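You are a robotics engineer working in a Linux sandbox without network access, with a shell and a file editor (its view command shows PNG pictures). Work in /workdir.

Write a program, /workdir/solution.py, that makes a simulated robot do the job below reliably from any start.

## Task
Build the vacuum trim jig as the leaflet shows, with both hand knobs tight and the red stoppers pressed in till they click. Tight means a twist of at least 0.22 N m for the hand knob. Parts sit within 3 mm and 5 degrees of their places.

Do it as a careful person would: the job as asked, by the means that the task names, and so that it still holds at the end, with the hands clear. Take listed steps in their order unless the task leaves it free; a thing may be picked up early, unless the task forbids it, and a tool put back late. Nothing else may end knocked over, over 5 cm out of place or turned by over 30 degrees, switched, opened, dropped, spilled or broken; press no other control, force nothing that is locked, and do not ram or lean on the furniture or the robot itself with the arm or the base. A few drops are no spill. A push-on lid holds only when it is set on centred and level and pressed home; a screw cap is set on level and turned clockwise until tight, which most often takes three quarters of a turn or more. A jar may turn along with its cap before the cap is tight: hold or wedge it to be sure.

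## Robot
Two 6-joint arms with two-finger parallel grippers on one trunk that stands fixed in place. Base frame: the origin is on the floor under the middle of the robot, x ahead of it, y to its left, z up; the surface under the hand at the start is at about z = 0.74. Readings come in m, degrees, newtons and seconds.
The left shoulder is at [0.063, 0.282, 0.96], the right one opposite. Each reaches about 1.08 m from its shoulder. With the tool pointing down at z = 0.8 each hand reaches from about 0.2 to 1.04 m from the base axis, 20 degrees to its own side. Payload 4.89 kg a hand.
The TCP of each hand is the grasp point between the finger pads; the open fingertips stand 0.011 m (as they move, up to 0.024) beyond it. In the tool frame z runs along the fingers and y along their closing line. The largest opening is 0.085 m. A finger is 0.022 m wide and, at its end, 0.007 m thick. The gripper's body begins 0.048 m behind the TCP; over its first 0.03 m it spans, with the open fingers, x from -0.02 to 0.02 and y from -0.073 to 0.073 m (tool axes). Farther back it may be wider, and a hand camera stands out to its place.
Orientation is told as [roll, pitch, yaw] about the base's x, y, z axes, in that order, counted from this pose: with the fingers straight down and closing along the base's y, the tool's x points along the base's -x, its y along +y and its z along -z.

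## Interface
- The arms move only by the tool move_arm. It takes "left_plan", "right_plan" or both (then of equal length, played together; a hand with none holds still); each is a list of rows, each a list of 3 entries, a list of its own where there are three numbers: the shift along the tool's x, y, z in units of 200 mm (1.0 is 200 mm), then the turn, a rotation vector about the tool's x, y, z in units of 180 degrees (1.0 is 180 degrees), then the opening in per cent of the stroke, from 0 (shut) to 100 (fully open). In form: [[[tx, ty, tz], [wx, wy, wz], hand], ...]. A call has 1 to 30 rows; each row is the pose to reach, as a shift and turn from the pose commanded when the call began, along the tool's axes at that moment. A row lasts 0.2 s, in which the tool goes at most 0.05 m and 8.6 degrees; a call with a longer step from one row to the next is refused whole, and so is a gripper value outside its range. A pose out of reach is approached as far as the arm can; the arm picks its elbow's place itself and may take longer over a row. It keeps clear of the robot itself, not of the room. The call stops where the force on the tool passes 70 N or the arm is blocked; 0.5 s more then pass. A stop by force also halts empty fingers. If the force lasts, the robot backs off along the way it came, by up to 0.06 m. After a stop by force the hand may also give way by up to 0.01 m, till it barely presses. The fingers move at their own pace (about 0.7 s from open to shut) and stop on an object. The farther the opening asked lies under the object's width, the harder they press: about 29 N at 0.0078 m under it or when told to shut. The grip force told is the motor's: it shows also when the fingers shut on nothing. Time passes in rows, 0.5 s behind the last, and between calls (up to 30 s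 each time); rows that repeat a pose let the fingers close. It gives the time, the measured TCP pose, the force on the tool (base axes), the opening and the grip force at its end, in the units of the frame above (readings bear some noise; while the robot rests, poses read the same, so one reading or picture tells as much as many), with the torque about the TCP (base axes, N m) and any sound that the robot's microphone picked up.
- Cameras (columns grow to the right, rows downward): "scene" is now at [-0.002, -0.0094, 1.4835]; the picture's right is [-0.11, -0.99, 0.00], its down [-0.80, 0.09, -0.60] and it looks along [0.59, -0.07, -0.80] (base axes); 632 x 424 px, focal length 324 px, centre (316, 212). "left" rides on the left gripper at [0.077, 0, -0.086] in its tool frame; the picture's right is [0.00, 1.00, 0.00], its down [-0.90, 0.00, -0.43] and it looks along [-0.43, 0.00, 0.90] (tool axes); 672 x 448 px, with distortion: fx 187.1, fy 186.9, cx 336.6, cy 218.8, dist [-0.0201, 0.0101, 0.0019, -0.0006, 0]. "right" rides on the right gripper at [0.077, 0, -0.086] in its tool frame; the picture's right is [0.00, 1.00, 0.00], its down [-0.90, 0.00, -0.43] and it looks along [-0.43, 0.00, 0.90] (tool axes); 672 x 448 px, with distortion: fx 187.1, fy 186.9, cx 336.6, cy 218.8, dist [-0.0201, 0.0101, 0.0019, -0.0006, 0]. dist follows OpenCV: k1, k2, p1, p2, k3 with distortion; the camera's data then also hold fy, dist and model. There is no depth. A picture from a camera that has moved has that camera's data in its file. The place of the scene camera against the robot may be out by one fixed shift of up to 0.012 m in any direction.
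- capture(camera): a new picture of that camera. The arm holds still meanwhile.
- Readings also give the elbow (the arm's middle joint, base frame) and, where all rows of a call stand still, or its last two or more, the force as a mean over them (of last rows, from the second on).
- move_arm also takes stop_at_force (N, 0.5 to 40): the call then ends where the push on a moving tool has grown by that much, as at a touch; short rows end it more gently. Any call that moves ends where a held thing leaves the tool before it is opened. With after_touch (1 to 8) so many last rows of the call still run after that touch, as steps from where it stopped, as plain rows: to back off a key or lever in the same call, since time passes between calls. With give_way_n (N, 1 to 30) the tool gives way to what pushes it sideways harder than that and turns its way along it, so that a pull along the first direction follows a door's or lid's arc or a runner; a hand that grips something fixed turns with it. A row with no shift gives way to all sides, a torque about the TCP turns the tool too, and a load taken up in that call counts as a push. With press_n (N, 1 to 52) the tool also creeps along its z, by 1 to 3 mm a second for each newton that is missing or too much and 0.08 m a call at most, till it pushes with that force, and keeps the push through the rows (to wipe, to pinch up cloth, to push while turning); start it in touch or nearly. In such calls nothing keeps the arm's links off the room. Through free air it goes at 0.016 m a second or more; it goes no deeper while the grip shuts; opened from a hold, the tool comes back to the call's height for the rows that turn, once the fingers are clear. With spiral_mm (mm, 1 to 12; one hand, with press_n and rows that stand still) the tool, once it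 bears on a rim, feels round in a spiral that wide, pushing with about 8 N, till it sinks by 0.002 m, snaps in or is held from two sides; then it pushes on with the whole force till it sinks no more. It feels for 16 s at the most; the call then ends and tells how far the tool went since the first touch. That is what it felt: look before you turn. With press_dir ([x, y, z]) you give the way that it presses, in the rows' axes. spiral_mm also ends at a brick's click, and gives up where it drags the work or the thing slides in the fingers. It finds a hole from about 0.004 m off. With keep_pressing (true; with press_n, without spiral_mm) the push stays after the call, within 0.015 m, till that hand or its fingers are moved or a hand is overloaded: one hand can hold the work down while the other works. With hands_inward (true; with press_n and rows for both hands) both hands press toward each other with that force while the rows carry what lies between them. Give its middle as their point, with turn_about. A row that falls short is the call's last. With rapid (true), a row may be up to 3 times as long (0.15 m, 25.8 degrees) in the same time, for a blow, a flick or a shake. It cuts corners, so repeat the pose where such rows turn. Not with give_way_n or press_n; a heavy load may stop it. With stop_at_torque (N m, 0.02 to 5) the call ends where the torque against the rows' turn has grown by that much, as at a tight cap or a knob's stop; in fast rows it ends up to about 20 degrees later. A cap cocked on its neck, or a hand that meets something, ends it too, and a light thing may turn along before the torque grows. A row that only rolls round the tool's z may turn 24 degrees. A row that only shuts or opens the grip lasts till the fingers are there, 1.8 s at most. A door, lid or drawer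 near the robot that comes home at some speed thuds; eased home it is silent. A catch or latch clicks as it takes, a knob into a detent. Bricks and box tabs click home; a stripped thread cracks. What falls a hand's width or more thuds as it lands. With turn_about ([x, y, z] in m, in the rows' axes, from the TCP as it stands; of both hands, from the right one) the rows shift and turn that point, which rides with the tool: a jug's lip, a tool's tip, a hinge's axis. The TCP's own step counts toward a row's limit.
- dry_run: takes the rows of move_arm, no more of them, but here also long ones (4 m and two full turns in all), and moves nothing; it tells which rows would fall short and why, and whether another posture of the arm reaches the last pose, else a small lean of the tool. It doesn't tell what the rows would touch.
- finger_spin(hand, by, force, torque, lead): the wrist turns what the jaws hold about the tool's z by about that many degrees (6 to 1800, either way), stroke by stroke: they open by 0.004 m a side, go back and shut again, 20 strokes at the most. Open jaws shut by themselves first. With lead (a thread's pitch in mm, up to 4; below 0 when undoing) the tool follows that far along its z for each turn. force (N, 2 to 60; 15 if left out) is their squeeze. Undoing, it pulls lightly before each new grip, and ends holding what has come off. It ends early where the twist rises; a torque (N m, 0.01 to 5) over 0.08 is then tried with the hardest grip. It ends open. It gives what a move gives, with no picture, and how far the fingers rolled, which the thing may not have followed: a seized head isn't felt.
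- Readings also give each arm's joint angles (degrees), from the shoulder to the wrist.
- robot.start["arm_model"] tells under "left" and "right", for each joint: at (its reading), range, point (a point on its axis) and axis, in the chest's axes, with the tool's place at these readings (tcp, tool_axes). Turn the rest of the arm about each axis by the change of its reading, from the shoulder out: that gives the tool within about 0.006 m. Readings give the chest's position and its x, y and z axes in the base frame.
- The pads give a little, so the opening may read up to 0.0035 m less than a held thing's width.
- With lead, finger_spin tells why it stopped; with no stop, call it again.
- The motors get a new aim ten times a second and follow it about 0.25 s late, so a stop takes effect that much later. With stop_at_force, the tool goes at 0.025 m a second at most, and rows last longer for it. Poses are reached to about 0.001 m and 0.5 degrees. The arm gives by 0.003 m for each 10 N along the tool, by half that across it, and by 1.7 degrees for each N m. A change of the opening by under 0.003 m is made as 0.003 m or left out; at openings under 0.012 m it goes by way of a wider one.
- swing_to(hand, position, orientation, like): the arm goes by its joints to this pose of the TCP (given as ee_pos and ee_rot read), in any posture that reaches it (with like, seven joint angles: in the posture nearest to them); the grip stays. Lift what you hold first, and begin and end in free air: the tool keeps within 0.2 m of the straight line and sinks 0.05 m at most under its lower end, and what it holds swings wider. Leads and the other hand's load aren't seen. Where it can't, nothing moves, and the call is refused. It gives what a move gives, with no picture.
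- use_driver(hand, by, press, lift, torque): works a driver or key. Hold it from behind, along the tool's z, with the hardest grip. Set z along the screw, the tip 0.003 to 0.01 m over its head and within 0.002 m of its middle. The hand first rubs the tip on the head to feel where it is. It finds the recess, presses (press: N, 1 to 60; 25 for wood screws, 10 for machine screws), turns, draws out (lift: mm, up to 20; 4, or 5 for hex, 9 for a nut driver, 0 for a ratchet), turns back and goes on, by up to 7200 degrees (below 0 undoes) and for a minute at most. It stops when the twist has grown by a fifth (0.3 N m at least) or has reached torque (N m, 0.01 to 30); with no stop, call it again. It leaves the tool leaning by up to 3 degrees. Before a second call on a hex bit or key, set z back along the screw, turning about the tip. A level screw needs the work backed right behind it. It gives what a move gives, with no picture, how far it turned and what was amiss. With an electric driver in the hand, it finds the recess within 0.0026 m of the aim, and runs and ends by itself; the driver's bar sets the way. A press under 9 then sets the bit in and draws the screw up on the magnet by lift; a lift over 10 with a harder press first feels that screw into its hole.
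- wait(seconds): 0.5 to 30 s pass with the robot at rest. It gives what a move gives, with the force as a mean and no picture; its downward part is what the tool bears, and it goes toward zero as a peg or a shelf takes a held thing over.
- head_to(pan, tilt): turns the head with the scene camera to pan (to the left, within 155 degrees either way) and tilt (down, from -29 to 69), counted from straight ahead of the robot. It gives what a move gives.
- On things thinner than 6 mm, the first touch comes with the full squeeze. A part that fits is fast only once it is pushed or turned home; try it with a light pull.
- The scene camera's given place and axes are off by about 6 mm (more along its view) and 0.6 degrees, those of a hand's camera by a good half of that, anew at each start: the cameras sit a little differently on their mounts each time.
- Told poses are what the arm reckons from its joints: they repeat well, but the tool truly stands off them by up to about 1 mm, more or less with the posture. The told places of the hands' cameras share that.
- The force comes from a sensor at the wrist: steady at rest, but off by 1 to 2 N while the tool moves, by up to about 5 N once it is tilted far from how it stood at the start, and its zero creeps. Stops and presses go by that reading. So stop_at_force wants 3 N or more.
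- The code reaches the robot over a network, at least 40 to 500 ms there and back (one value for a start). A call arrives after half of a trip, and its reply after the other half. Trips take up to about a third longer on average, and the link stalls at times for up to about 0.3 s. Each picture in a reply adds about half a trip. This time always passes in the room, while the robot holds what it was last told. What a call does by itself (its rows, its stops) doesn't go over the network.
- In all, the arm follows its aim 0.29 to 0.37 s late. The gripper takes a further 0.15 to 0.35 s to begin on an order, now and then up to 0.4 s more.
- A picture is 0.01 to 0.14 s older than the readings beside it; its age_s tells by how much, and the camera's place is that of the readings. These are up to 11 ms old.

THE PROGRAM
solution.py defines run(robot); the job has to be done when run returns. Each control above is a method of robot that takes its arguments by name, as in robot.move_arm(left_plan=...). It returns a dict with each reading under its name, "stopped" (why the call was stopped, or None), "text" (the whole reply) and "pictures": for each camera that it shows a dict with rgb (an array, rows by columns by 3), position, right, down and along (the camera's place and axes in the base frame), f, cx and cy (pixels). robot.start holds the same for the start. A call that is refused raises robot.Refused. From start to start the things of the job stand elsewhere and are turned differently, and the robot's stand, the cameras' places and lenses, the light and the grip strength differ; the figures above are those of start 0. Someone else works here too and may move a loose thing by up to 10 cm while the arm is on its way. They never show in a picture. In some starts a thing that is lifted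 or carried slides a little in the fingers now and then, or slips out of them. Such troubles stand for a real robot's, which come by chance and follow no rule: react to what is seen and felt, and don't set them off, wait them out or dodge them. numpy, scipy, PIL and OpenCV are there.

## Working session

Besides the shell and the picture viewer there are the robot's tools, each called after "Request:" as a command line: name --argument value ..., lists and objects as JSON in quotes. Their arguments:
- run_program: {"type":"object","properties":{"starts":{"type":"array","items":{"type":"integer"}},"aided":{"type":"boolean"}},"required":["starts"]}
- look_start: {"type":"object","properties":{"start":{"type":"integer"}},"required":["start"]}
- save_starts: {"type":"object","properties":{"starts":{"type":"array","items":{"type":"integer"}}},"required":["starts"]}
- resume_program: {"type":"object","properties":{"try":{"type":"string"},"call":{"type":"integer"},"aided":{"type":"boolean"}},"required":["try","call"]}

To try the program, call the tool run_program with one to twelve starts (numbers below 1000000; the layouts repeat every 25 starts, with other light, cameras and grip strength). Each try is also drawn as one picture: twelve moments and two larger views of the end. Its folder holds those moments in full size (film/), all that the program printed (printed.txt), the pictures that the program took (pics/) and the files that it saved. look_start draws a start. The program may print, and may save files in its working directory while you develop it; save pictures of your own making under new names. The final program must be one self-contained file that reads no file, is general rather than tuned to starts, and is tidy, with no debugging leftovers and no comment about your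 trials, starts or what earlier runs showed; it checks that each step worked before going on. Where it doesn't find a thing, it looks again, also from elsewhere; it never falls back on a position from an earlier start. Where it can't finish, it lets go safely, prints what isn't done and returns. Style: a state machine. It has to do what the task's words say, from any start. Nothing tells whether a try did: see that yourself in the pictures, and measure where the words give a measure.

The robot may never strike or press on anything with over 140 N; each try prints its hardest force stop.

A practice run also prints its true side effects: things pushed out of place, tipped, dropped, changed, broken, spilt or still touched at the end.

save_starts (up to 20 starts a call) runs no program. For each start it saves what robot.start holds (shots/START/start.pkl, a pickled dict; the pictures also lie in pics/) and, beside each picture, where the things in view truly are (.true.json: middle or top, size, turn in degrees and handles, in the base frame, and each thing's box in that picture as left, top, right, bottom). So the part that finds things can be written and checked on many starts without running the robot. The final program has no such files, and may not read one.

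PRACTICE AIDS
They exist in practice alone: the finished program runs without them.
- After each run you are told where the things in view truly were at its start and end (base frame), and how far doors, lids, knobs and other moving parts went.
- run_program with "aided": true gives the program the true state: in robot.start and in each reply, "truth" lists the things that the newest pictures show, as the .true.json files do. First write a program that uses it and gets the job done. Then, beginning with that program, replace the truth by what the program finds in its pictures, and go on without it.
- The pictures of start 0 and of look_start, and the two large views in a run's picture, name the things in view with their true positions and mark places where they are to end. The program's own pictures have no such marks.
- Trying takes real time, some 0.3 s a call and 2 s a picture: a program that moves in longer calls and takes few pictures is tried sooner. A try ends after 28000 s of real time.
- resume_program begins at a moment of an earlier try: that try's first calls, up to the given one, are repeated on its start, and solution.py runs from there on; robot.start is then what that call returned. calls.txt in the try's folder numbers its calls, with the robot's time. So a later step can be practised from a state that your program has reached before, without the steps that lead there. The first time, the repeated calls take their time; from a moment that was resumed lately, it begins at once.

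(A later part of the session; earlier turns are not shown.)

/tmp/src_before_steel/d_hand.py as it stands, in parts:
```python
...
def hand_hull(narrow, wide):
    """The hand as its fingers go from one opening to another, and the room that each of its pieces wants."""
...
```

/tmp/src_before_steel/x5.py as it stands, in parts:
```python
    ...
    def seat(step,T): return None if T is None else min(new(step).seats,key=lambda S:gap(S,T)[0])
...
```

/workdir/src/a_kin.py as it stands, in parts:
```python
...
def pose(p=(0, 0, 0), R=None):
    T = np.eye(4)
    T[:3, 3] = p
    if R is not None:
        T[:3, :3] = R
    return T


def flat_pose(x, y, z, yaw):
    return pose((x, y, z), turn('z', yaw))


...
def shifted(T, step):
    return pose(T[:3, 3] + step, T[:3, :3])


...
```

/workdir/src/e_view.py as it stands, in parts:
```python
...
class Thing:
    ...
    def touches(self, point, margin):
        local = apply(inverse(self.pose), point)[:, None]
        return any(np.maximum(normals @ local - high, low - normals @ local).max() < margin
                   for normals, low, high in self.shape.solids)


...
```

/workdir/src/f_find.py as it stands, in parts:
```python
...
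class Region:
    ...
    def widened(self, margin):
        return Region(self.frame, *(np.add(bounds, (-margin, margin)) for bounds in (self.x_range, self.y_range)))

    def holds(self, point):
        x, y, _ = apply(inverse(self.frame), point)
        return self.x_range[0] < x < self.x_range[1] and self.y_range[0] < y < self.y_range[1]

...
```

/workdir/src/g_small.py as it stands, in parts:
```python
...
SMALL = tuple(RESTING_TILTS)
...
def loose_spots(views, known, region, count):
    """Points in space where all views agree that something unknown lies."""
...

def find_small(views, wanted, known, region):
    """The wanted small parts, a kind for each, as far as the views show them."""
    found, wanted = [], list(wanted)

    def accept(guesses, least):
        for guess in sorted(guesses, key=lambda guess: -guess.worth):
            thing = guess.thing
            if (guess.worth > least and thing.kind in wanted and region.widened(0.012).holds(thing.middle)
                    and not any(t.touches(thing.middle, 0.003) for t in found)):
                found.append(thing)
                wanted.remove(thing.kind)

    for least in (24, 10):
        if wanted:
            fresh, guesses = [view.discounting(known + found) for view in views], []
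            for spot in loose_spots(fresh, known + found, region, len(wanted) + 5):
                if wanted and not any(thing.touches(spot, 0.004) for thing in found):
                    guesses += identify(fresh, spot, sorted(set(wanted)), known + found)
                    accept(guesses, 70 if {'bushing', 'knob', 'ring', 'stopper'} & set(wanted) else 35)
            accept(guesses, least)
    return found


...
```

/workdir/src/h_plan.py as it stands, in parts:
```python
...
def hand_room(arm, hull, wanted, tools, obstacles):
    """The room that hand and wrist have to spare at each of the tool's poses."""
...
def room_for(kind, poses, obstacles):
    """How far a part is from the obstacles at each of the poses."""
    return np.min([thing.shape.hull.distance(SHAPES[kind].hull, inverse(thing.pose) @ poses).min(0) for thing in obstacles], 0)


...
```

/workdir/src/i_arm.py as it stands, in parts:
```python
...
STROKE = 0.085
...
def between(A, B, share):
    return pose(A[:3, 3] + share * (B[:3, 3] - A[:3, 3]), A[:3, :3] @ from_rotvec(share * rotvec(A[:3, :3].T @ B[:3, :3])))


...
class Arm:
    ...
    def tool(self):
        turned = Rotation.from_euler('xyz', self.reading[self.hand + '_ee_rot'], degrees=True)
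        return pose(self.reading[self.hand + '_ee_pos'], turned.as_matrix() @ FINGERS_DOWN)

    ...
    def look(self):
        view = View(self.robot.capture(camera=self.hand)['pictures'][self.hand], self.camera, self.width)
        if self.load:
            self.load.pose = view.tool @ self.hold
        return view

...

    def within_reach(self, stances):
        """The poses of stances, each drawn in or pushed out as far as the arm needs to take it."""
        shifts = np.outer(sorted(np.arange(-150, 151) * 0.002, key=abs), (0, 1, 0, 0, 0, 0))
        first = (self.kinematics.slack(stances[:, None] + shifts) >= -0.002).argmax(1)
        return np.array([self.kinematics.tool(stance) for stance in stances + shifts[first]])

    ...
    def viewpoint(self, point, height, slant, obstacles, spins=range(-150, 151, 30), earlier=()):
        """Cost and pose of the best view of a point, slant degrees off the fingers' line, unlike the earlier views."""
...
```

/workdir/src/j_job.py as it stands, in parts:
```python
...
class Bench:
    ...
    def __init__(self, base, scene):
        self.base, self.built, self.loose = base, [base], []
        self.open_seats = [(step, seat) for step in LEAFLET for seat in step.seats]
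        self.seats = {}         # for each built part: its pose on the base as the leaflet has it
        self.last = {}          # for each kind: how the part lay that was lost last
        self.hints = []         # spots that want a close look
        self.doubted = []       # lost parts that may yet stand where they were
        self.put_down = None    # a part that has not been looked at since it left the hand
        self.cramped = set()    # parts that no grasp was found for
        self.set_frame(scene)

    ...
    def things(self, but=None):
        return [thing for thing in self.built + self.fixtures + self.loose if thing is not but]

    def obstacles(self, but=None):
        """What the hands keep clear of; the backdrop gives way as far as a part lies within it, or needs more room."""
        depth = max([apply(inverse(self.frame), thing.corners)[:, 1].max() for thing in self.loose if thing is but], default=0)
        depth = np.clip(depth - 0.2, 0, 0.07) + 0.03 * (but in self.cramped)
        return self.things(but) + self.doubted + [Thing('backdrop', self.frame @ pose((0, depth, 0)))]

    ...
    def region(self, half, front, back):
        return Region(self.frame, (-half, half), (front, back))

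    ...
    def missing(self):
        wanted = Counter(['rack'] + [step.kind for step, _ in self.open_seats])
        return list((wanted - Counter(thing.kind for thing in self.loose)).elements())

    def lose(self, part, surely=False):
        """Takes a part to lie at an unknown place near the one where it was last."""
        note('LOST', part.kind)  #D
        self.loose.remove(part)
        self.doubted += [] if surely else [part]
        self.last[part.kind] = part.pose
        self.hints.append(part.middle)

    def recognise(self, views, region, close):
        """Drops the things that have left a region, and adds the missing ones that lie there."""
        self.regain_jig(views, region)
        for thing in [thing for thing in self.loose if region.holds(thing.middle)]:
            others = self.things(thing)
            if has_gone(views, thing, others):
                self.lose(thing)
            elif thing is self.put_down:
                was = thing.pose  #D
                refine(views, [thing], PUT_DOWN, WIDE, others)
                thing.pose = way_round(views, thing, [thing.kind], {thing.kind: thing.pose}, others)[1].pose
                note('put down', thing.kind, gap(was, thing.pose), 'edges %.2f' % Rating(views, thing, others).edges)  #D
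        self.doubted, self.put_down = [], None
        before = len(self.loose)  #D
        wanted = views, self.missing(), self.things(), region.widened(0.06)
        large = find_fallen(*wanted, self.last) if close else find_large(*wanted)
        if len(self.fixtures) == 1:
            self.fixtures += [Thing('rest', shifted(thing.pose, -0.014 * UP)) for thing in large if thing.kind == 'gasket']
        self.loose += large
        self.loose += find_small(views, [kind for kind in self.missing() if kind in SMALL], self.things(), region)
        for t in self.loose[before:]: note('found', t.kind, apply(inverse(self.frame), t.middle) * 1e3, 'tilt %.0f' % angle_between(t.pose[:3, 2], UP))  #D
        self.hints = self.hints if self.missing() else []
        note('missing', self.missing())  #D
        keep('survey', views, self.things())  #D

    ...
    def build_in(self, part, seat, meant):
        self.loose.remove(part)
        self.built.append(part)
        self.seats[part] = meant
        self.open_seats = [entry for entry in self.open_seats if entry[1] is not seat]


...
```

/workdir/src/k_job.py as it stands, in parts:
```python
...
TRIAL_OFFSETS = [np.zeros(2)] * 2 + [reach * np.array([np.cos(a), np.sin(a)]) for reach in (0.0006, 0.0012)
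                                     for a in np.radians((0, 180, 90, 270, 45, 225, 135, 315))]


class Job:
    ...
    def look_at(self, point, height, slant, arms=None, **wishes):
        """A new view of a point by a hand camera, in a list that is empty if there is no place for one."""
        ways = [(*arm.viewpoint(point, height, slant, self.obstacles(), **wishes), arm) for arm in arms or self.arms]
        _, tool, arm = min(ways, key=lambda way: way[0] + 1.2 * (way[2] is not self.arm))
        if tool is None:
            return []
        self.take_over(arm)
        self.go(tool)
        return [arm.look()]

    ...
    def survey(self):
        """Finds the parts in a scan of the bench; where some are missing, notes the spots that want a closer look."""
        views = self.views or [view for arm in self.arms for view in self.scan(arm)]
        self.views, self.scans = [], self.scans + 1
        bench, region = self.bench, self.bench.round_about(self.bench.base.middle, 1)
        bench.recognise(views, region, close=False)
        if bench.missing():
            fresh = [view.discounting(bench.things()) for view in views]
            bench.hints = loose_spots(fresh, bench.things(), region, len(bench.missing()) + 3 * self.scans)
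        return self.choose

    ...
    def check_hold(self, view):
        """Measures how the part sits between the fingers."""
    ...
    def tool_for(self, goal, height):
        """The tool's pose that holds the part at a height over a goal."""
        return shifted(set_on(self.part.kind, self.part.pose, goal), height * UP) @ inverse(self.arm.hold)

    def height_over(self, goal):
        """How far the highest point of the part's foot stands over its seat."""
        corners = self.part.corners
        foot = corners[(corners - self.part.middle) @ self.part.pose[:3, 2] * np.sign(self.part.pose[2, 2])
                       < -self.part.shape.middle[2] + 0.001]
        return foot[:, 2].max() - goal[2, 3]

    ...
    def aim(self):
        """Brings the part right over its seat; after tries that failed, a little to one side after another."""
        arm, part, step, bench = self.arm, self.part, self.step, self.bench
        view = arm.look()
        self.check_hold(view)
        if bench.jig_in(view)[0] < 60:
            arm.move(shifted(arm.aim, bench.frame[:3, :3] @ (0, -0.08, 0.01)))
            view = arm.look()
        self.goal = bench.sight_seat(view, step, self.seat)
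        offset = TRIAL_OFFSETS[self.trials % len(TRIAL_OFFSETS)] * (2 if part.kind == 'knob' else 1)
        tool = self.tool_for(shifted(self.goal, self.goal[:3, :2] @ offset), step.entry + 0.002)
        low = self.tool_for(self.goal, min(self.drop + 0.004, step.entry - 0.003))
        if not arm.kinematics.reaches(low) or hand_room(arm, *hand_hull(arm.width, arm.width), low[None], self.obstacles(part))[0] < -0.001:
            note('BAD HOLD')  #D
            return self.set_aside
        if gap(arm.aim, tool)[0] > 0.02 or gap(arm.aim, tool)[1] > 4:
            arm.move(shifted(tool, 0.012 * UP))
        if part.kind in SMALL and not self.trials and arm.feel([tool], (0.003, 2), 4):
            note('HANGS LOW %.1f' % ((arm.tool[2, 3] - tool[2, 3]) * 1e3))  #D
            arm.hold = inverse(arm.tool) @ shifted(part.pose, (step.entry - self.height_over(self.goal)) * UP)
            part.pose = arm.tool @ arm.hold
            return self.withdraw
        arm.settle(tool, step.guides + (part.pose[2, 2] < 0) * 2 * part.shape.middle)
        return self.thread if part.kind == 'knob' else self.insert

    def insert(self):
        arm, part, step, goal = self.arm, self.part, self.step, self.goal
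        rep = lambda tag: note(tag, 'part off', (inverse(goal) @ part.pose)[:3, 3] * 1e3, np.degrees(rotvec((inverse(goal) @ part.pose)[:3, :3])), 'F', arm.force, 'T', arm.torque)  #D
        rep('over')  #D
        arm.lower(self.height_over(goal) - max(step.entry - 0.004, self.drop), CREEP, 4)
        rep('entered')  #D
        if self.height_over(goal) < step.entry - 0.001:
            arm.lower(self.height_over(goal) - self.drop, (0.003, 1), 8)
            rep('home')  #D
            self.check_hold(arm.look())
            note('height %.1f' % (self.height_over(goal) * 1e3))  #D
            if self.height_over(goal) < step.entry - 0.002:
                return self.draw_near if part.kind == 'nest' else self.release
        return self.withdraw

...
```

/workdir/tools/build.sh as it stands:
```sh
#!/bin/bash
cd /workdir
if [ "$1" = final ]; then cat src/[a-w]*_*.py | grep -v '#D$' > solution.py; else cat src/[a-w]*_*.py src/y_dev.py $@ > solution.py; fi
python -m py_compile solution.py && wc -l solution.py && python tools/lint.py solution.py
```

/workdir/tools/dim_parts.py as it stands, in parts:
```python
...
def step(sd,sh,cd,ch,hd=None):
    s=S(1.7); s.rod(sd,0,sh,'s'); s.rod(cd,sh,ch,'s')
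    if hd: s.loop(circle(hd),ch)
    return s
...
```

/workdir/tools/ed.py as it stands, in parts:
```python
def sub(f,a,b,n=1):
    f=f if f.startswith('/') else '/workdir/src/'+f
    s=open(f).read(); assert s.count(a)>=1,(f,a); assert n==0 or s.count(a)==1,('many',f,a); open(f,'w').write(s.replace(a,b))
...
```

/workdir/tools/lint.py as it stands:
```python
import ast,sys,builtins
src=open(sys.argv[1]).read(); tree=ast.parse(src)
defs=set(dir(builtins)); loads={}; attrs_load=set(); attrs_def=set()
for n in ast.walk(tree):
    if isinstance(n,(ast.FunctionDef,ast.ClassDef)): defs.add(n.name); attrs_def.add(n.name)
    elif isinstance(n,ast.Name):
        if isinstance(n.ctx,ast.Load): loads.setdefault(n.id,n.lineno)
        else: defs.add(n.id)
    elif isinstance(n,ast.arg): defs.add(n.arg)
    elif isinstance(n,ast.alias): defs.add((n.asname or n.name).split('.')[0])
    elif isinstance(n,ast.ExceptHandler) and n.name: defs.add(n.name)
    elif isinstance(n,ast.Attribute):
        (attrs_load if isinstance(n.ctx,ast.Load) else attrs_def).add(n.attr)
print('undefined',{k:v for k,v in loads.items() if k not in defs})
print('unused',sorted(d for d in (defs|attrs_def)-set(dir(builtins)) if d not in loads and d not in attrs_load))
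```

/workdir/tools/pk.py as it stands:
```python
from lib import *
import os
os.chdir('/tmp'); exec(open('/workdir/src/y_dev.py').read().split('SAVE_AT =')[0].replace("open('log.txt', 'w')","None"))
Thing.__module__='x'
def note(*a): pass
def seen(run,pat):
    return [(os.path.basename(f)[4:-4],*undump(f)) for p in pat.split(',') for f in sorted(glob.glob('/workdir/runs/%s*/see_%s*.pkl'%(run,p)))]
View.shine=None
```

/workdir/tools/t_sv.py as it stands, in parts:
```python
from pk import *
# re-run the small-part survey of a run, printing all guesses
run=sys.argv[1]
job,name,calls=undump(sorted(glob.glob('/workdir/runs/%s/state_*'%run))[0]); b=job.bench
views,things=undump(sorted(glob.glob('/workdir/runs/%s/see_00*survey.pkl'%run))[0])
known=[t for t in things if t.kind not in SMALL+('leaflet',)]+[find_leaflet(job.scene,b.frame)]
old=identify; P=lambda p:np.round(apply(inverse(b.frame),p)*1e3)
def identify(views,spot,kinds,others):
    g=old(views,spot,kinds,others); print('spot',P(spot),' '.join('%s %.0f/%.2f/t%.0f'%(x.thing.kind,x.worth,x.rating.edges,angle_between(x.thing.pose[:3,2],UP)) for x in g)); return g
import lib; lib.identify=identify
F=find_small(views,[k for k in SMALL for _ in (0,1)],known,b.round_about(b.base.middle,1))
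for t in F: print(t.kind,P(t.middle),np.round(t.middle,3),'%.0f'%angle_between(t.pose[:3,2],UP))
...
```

```bash
cd /workdir/tools; export OMP_NUM_THREADS=1 OPENBLAS_NUM_THREADS=1; cat > /tmp/p.py <<'E'
from ed import *
f='k_job.py'
sub(f,'''                                     for a in np.radians((0, 180, 90, 270, 45, 225, 135, 315))]
''','''                                     for a in np.radians((0, 180, 90, 270, 45, 225, 135, 315))]
TRIAL_TURNS = (0, 0, 0.17, -0.17, 0)
''')
sub(f,'''        tool = self.tool_for(shifted(self.goal, self.goal[:3, :2] @ offset), step.entry + 0.002)
''','''        tool = self.tool_for(self.goal @ flat_pose(*offset, 0, TRIAL_TURNS[self.trials % len(TRIAL_TURNS)]), step.entry + 0.002)
''')
sub(f,'''    def insert(self):
''','''    def insert(self):
        """Feels the part into its guides, and on to its seat. One that catches on a rim swings in the fingers."""
''')
sub(f,'''        rep('entered')  #D
''','''        rep('entered')  #D
        if step.entry > 0.02 and self.height_over(goal) < step.entry - 0.001:
            self.check_hold(arm.look())
            note('entry height %.1f' % (self.height_over(goal) * 1e3))  #D
''')
sub(f,'''        ways = [(*arm.viewpoint(point''','''        if self.arm and self.arm.headroom:
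            self.arm.open_wide(self.obstacles())
        ways = [(*arm.viewpoint(point''')
sub(f,'''            bench.hints = loose_spots(fresh, bench.things(), region, len(bench.missing()) + 3 * self.scans)
''','''            bench.hints = [T[:3, 3] for kind, T in bench.last.items() if kind in bench.missing()]
            bench.hints += loose_spots(fresh, bench.things(), region, len(bench.missing()) + 3 * self.scans)
''')
f='i_arm.py'
sub(f,'''    def within_reach(self, stances):''','''    def open_wide(self, obstacles):
        """Has the hand open with its next move, so that the fingers leave the view free, if there is room for that."""
        if hand_room(self, *hand_hull(round(self.width, 3), STROKE), self.tool[None], obstacles)[0] > 0.005:
            self.opening = STROKE

    def within_reach(self, stances):''')
f='g_small.py'
between(f,'def find_small','    for least in (24, 10):','''def find_small(views, wanted, known, region, refuted):
    """The wanted small parts, a kind for each, as far as the views show them; it takes more where one was refuted."""
    found, wanted = [], list(wanted)

    def accept(guesses, least):
        for guess in sorted(guesses, key=lambda guess: -guess.worth):
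            thing = guess.thing
            doubts = sum(t.kind == thing.kind and np.linalg.norm(t.middle - thing.middle) < 0.008 for t in refuted)
            overlap = any(t.touches(thing.middle, 0.003) or room_for(thing.kind, thing.pose[None], [t])[0] < -0.004 for t in found)
            if (guess.worth > least + 8 * doubts and thing.kind in wanted and not overlap
                    and region.widened(0.012).holds(thing.middle)):
                found.append(thing)
                wanted.remove(thing.kind)

''')
f='j_job.py'
sub(f,'''        self.put_down = None    # a part''','''        self.refuted = []       # parts that were not found again where they had been seen
        self.put_down = None    # a part''')
sub(f,'''        self.doubted += [] if surely else [part]
''','''        if not surely:
            self.doubted.append(part)
            self.refuted.append(part)
''')
sub(f,'''        self.loose += find_small(views, [kind for kind in self.missing() if kind in SMALL], self.things(), region)
''','''        small = [kind for kind in self.missing() if kind in SMALL]
        self.loose += find_small(views, small, self.things(), region, self.refuted)
''')
sub(f,'''        self.seats[part] = meant
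''','''        self.seats[part], self.refuted = meant, []
''')
E
PYTHONPATH=. python /tmp/p.py; ./build.sh; grep -n "find_small(" *.py | cut -c1-140; grep -n "class Hull" -A40 ../src/b_shape.py
```

```text
2818 solution.py
undefined {}
unused ['_', '__getattr__', '__init__', 'gloss', 'persistent_id', 'persistent_load', 'pics', 'wrap']
t_small.py:5:    F=find_small(V,SMALL*2,known,reg); t=time.time()-t0; line=''; V=[v.discounting(known) for v in V]
t_sv.py:11:F=find_small(views,[k for k in SMALL for _ in (0,1)],known,b.round_about(b.base.middle,1))
49:class Hull:
50-    """Convex pieces, each bounded along the same directions, for telling how far apart two bodies are."""
51-
52-    def __init__(self, pieces, normals):
53-        size = max(map(len, pieces))
54-        self.corners = np.float32([np.resize(piece, (size, 3)) for piece in pieces]).transpose(1, 0, 2)
55-        self.normals = np.float32(normals)
56-        extent = self.corners @ self.normals.T
57-        self.low, self.high = extent.min(0), extent.max(0)
58-
59-    def beyond(self, other, poses):
60-        """How far each piece of another hull, at each of the poses, lies outside each piece of this one."""
61-        poses = np.float32(poses)
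62-        normals = self.normals @ poses[:, :3].transpose(2, 1, 0)
63-        extent = (other.corners.reshape(-1, 3) @ normals[:3].reshape(3, -1)).reshape(*other.corners.shape[:2], -1, len(poses))
64-        low, high = extent.min(0) + normals[3], extent.max(0) + normals[3]
65-        return np.maximum(low - self.high[:, None, :, None], self.low[:, None, :, None] - high).max(2)
66-
67-    def distance(self, other, poses):
68-        """For each piece of another hull and each of its poses: at least how far it is from this hull."""
69-        return np.maximum(self.beyond(other, poses), other.beyond(self, inverse(poses)).transpose(1, 0, 2)).min(0)
70-
71-
72-class Shape:
73-    """Convex solids, with the edges and the coloured faces that a camera sees of them. Built in mm."""
74-
75-    def __init__(self, spacing):
76-        self.spacing = spacing
77-        self.solids = []
78-        self.edges = np.zeros((0, 7))      # point, direction, length
79-        self.barrels = np.zeros((0, 8))    # point on the axis, axis, radius, length
80-        self.balls = []                    # middle, radius
81-        self.faces = np.zeros((0, 7))      # point, normal, area
82-        self.colours = np.zeros(0, object)
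83-        self.pieces = []                   # corners of each solid
84-        self.prints = []                   # outlines of printed areas
85-
86-    def line(self, points, frame=np.eye(4), spacing=None):
87-        at, along, length = resample(np.array(points, float), spacing or self.spacing)
88-        self.edges = np.r_[self.edges, np.c_[apply(frame, at * MM), along @ frame[:3, :3].T, length * MM]]
89-
```

```bash
cd /workdir/tools; export OMP_NUM_THREADS=1 OPENBLAS_NUM_THREADS=1; sed -i 's/find_small(V,SMALL\*2,known,reg)/find_small(V,SMALL*2,known,reg,[])/' t_small.py; sed -i 's/b.round_about(b.base.middle,1))/b.round_about(b.base.middle,1),[])/' t_sv.py; cat t_small.py; cat t_plan.py | head -40
```

```text
from lib import *
for s in map(int,sys.argv[1:]):
    d=calibrated(s); t0=time.time(); V=d['views']; reg=Region(d['bench'],(-0.52,0.52),(-0.275,0.25)); out=[]
    known=[Thing(*k) for k in pickle.load(open(f'/workdir/view/big{s}.pkl','rb'))]
    F=find_small(V,SMALL*2,known,reg,[]); t=time.time()-t0; line=''; V=[v.discounting(known) for v in V]
    for kind in SMALL:
        line+=' | '+kind[:2]
        for th in F:
            if th.kind!=kind: continue
            g=Guess(views_of(V,th.middle,4,known),th,known); err=truth_err(d,th); tilt=angle_between(th.pose[:3,2],UP)
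            line+=' %.0f'%g.worth+('/%.0f'%tilt if tilt>1 else '')+('?' if err[0]>8 else '!%.0f'%err[0] if err[0]>2.2 else '')+('t%.0f'%err[2] if err[0]<8 and abs(err[2])>3 else '')
    miss=[t['name'] for t in d['things'] if NAMES.get(t['name']) in SMALL and not any(np.linalg.norm(th.middle-t['centre'])<0.006 for th in F)]
    print(s,'%.0fs'%t,len(F),line,miss or '',flush=True); pickle.dump([(t.kind,t.pose) for t in F],open(f'/workdir/view/small{s}.pkl','wb'))
from lib import *
import lib
class R:
    Refused=KeyError
def make(s):
    d=calibrated(s); r=R(); r.start=d['start']; job=Job(r)
    job.arms=[a for a in job.arms if np.linalg.norm((a.kinematics.shoulder-d['base'][:3,3])[:2])<0.97]
    W=[Thing(*k) for f in('big','small') for k in pickle.load(open(f'/workdir/view/{f}{s}.pkl','rb'))]
    for t in W:
        if t.kind in SMALL and t.corners[:,2].min()<TABLE and abs(t.pose[2,2])<0.9: t.pose=shifted(t.pose,(TABLE-t.corners[:,2].min())*UP)
    b=Bench.__new__(Bench); b.base=next(t for t in W if t.kind=='base'); b.built=[b.base]; b.frame=d['bench']; pass
    b.fixtures=[t for t in W if t.kind in('leaflet','rest')]; b.loose=[t for t in W if t.kind not in('base','leaflet','rest')]; b.seats={}; b.cramped=set(); b.hints=[]; b.last={}; b.doubted=[]; b.put_down=None
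    b.open_seats=[(step, seat) for step in LEAFLET for seat in step.seats]; job.bench=b
    return job
if __name__=='__main__':
  for s in map(int,sys.argv[1:]):
    job=make(s); b=job.bench; t0=time.time(); line=''; hop=0; slow=0
    while b.open_seats:
        step=job.step=b.open_seats[0][0]; mine=[t for t in b.loose if t.kind==step.kind]
        if not mine: line+=' | no '+step.kind; b.open_seats.pop(0); continue
        t1=time.time(); job.setbacks=0; job.failure=None; job.choose(); th=job.part; early=th.kind!=step.kind; line+=' EARLY'*early
        nxt=job.plan(); tr=job.transfer; slow=max(slow,time.time()-t1); kind=th.kind
        tl=lambda T:angle_between((T@tr.grasp)[:3,2],-UP)
        relay=job.seat is None
        if tr.cost>5.5 or relay: line+=' | %s %s %.1f t%.0f/%.0f'%(kind,tr.arm.hand[0],tr.cost,tl(tr.start),tl(tr.end))+(' R%.0f>%.0f'%(angle_between(tr.start[:3,2],UP),angle_between(tr.end[:3,2],UP)) if relay else '')
        if nxt!=job.fetch or hop>4:
            line+=' BAD'
            if early or job.snags[th]<2 and hop<=4: continue
            job.seat=b.open_seats[0][1]; th.pose=b.base.pose@job.seat; b.build_in(th,job.seat,job.seat); hop=0; continue
        if relay:
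            hop+=1; th.pose=tr.end; tilt=angle_between(th.pose[:3,2],UP); want=min(RESTING_TILTS.get(kind,(0,)),key=lambda t:abs(t-tilt))
            if abs(want-tilt)>3 and kind in SMALL:
                line+=' falls%d'%want
                if kind=='knob': th.pose=pose(th.pose[:3,3],turn('z',40)@turn('x',want))
                else: ax=unit(np.cross(UP,th.pose[:3,2])); th.pose=pose(th.pose[:3,3],from_rotvec(ax*np.radians(want-tilt))@th.pose[:3,:3])
            th.pose=shifted(th.pose,(TABLE-th.corners[:,2].min())*UP); continue
        hop=0; th.pose=shifted(tr.end,-job.drop*UP); b.build_in(th,job.seat,job.seat)
        if kind=='nest':
            tools=[pose(apply(b.base.pose, seat[:3, 3] + 0.055 * UP), FINGERS_DOWN) for st, seat in b.open_seats if st.kind == 'knob']
            sh=shift_into_reach(b.base,b.frame[:3,3],np.array(tools),job.arms,[t for t in job.obstacles() if t not in b.built])
```

```bash
cd /workdir/tools; export OMP_NUM_THREADS=1 OPENBLAS_NUM_THREADS=1; sed -i 's/b.put_down=None$/b.put_down=None; b.refuted=[]/' t_plan.py; timeout 250 python t_plan.py 3 16 2>&1 | cut -c1-400 & timeout 280 python t_small.py 0 2 10 14 2>&1 | cut -c1-200; wait; ./build.sh
```

```text
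0 25s 12  | ba 53/92 49 | bu 135? 87 | st 88? 84? | do 61 62 | ri 174 157 | kn 148/102? 110/102? 
2 28s 12  | ba 70 50 | bu 119 119 | st 96 55? | do 62 59 | ri 132 39/90 | kn 87/102? 103/102 
10 37s 12  | ba 36/33 16/37t-6 | bu 151 153 | st 95? 80? | do 57 63 | ri 147 149 | kn 168/180? 134/99t-3 
14 27s 12  | ba 69 44t-5 | bu 111? 101 | st 97? 82? | do 57 38/87!4t-3 | ri 151 159 | kn 165/88? 120/81? 
3 109s/24  | long wall l 1.5 t20/20 R0>0 | gasket l 5.3 t30/30 R0>0 | shift 41 | knob r 7.0 t30/60 R87>0 | knob l 5.5 t57/45 R102>0 | stopper l 1.9 t0/0 R180>180 | stopper r 6.5 t45/45 R180>90 falls69 | stopper r 2.9 t39/30 R69>0
16 79s/21  EARLY | dowel r 3.2 t30/30 R0>0 | no ball | long wall l 2.3 t30/30 R0>0 | plain wall r 1.1 t0/0 R0>0 | shift 40 | knob l 2.6 t8/12 R89>102 | knob l 1.6 t0/0 R180>180 | knob r 5.4 t60/18 R180>102 | knob r 5.5 t57/45 R102>0 | knob r 5.6 t57/45 R102>0 | stopper l 7.6 t30/45
2818 solution.py
undefined {}
unused ['_', '__getattr__', '__init__', 'gloss', 'persistent_id', 'persistent_load', 'pics', 'wrap']
```

Request:
run_program --starts '[128,141,112,117]'

```text
start 128: the program ran to its end; ended at 2852 s after 1003 calls; force stops 0; side effects: none; picture: runs/041_start128/film.png
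truly, at the start (base frame, m): jig base middle [0.849, -0.068, 0.797], turned 48.0 degrees; long wall middle [1.004, 0.191, 0.771], turned -43.0 degrees; long wall middle [1.0, 0.099, 0.771], turned -54.0 degrees; plain end wall middle [0.728, -0.314, 0.767], turned 128.0 degrees; holed baffle middle [0.562, -0.236, 0.767], turned -108.0 degrees; hose end wall middle [0.666, -0.384, 0.767], turned 43.0 degrees; fiber gasket middle [1.102, 0.272, 0.756], turned -39.0 degrees; resin nest middle [0.441, -0.279, 0.754], turned -47.0 degrees; crown block middle [0.54, -0.092, 0.751], turned -14.0 degrees; dowel pin middle [0.811, 0.283, 0.757], turned 84.0 degrees; tooling ball middle [0.832, 0.246, 0.76], turned 161.0 degrees; flanged bushing middle [0.706, -0.229, 0.752], turned 154.0 degrees; dowel pin middle [0.859, 0.124, 0.757], turned 136.0 degrees; spacer ring middle [0.764, 0.193, 0.764], turned -17.0 degrees; tooling ball middle [0.865, 0.33, 0.76], turned -120.0 degrees; flanged bushing middle [0.756, 0.039, 0.752], turned -34.0 degrees
truly, at the end (base frame, m): jig base middle [0.82, -0.09, 0.797], turned 48.0 degrees; long wall middle [0.858, -0.125, 0.788], turned 48.0 degrees; long wall middle [0.782, -0.055, 0.788], turned -132.0 degrees; plain end wall middle [0.743, -0.175, 0.792], turned 48.0 degrees; resin nest middle [0.819, -0.091, 0.838], turned 48.0 degrees; crown block middle [0.54, -0.092, 0.751], turned -14.0 degrees; tooling ball middle [0.766, -0.247, 0.771], turned 128.0 degrees; flanged bushing middle [0.874, 0.068, 0.762], turned -170.0 degrees; flanged bushing middle [0.668, -0.159, 0.762], turned -49.0 degrees; hand knob middle [0.873, -0.031, 0.861], turned -179.0 degrees; port stopper middle [0.528, -0.266, 0.748], turned -71.0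 degrees; hand knob middle [0.766, -0.149, 0.861], turned -22.0 degrees; port stopper middle [0.801, -0.158, 0.837], turned -108.0 degrees
Not done (the stopper had to be put down too often): stopper, crown

start 141: the program ran to its end; ended at 1668 s after 745 calls; force stops 0; side effects: none; picture: runs/041_start141/film.png
truly, at the start (base frame, m): jig base middle [0.851, -0.073, 0.797], turned -135.0 degrees; long wall middle [1.027, 0.159, 0.771], turned -50.0 degrees; long wall middle [0.976, 0.123, 0.771], turned -45.0 degrees; plain end wall middle [0.718, -0.385, 0.767], turned -44.0 degrees; holed baffle middle [0.851, -0.273, 0.767], turned -20.0 degrees; hose end wall middle [0.628, -0.202, 0.767], turned -133.0 degrees; fiber gasket middle [1.059, 0.281, 0.756], turned -47.0 degrees; resin nest middle [0.553, -0.385, 0.754], turned -133.0 degrees; crown block middle [0.543, -0.133, 0.751], turned -133.0 degrees; dowel pin middle [0.847, 0.223, 0.757], turned 75.0 degrees; spacer ring middle [0.712, 0.145, 0.745], turned 83.0 degrees; tooling ball middle [0.932, 0.124, 0.76], turned -31.0 degrees; flanged bushing middle [0.699, -0.259, 0.752], turned 41.0 degrees; spacer ring middle [0.643, -0.055, 0.764], turned -140.0 degrees; tooling ball middle [0.698, -0.069, 0.756], turned -129.0 degrees; flanged bushing middle [0.493, -0.102, 0.752], turned -65.0 degrees
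truly, at the end (base frame, m): jig base middle [0.818, -0.089, 0.797], turned -135.0 degrees; long wall middle [0.855, -0.125, 0.788], turned 45.0 degrees; long wall middle [0.782, -0.052, 0.788], turned -135.0 degrees; hose end wall middle [0.73, -0.178, 0.792], turned -135.0 degrees; resin nest middle [0.817, -0.089, 0.838], turned -135.0 degrees; crown block middle [0.542, -0.133, 0.751], turned -132.0 degrees; flanged bushing middle [0.756, -0.244, 0.762], turned 25.0 degrees; hand knob middle [0.761, -0.145, 0.861], turned 148.0 degrees; hand knob middle [0.505, -0.293, 0.749], turned 85.0 degrees
Not done (the hand finds no way to take the knob): knob, dowel, dowel, stopper, stopper, crown

start 112: the program ran to its end; ended at 2109 s after 979 calls; force stops 0; side effects: none; picture: runs/041_start112/film.png
truly, at the start (base frame, m): jig base middle [0.815, 0.033, 0.797], turned -135.0 degrees; long wall middle [0.982, 0.248, 0.771], turned 138.0 degrees; long wall middle [0.924, 0.23, 0.771], turned -52.0 degrees; plain end wall middle [0.641, -0.268, 0.767], turned 138.0 degrees; holed baffle middle [0.651, -0.17, 0.767], turned 147.0 degrees; hose end wall middle [0.745, -0.285, 0.767], turned -81.0 degrees; fiber gasket middle [1.102, 0.323, 0.756], turned -21.0 degrees; resin nest middle [0.416, -0.227, 0.754], turned 57.0 degrees; crown block middle [0.554, -0.052, 0.751], turned 20.0 degrees; dowel pin middle [0.54, 0.08, 0.757], turned -6.0 degrees; spacer ring middle [0.71, 0.273, 0.745], turned -65.0 degrees; tooling ball middle [0.611, 0.172, 0.76], turned 103.0 degrees; flanged bushing middle [0.615, -0.117, 0.752], turned -63.0 degrees; dowel pin middle [0.533, 0.114, 0.757], turned 44.0 degrees; spacer ring middle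 [0.782, 0.358, 0.745], turned -17.0 degrees; tooling ball middle [0.866, 0.381, 0.76], turned -83.0 degrees
truly, at the end (base frame, m): jig base middle [0.814, 0.035, 0.797], turned -135.0 degrees; long wall middle [0.777, 0.072, 0.788], turned -135.0 degrees; long wall middle [0.851, -0.001, 0.788], turned 45.0 degrees; hose end wall middle [0.725, -0.054, 0.792], turned -135.0 degrees; resin nest middle [0.815, 0.035, 0.838], turned -135.0 degrees; crown block middle [0.815, 0.035, 0.863], turned 45.0 degrees; spacer ring middle [0.757, -0.021, 0.841], turned -81.0 degrees; tooling ball middle [0.659, -0.026, 0.771], turned 82.0 degrees; flanged bushing middle [0.969, 0.096, 0.762], turned -63.0 degrees; dowel pin middle [0.835, 0.055, 0.853], turned 79.0 degrees; spacer ring middle [0.87, 0.091, 0.841], turned 9.0 degrees; tooling ball middle [0.876, 0.19, 0.771], turned -34.0 degrees; flanged bushing middle [0.752, -0.12, 0.762], turned -137.0 degrees; hand knob middle [0.757, -0.021, 0.861], turned -15.0 degrees; port stopper middle [0.836, 0.102, 0.837], turned -119.0 degrees; hand knob middle [0.87, 0.092, 0.861], turned -63.0 degrees

start 117: the program ran to its end; ended at 1382 s after 562 calls; force stops 0; side effects: none; picture: runs/041_start117/film.png
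truly, at the start (base frame, m): jig base middle [0.815, 0.104, 0.797], turned -135.0 degrees; long wall middle [0.976, 0.356, 0.771], turned -45.0 degrees; long wall middle [1.005, 0.263, 0.771], turned -43.0 degrees; plain end wall middle [0.741, -0.203, 0.767], turned 87.0 degrees; holed baffle middle [0.614, -0.096, 0.767], turned 134.0 degrees; hose end wall middle [0.583, -0.018, 0.767], turned 112.0 degrees; fiber gasket middle [1.09, 0.44, 0.756], turned -64.0 degrees; resin nest middle [0.511, -0.185, 0.754], turned -42.0 degrees; crown block middle [0.513, 0.02, 0.751], turned -139.0 degrees; dowel pin middle [0.741, 0.388, 0.757], turned 117.0 degrees; spacer ring middle [0.627, 0.268, 0.745], turned 50.0 degrees; tooling ball middle [0.883, 0.388, 0.76], turned -93.0 degrees; flanged bushing middle [0.511, 0.115, 0.752], turned -164.0 degrees; dowel pin middle [0.652, 0.292, 0.757], turned 157.0 degrees; spacer ring middle [0.936, 0.049, 0.745], turned 50.0 degrees; tooling ball middle [0.77, 0.268, 0.765], turned -135.0 degrees
truly, at the end (base frame, m): jig base middle [0.814, 0.104, 0.797], turned -135.0 degrees; long wall middle [0.777, 0.14, 0.788], turned -135.0 degrees; long wall middle [0.851, 0.067, 0.788], turned 45.0 degrees; hose end wall middle [0.725, 0.015, 0.792], turned -135.0 degrees; resin nest middle [0.814, 0.104, 0.838], turned -135.0 degrees; crown block middle [0.814, 0.104, 0.863], turned -135.0 degrees; dowel pin middle [0.795, 0.084, 0.853], turned 97.0 degrees; tooling ball middle [0.66, 0.042, 0.771], turned -131.0 degrees; flanged bushing middle [0.753, -0.051, 0.762], turned 173.0 degrees; dowel pin middle [0.834, 0.123, 0.853], turned 154.0 degrees; hand knob middle [0.871, 0.16, 0.861], turned 129.0 degrees; port stopper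 middle [0.748, 0.082, 0.837], turned 16.0 degrees; hand knob middle [0.758, 0.047, 0.861], turned -62.0 degrees; port stopper middle [0.836, 0.17, 0.837], turned -73.0 degrees
```

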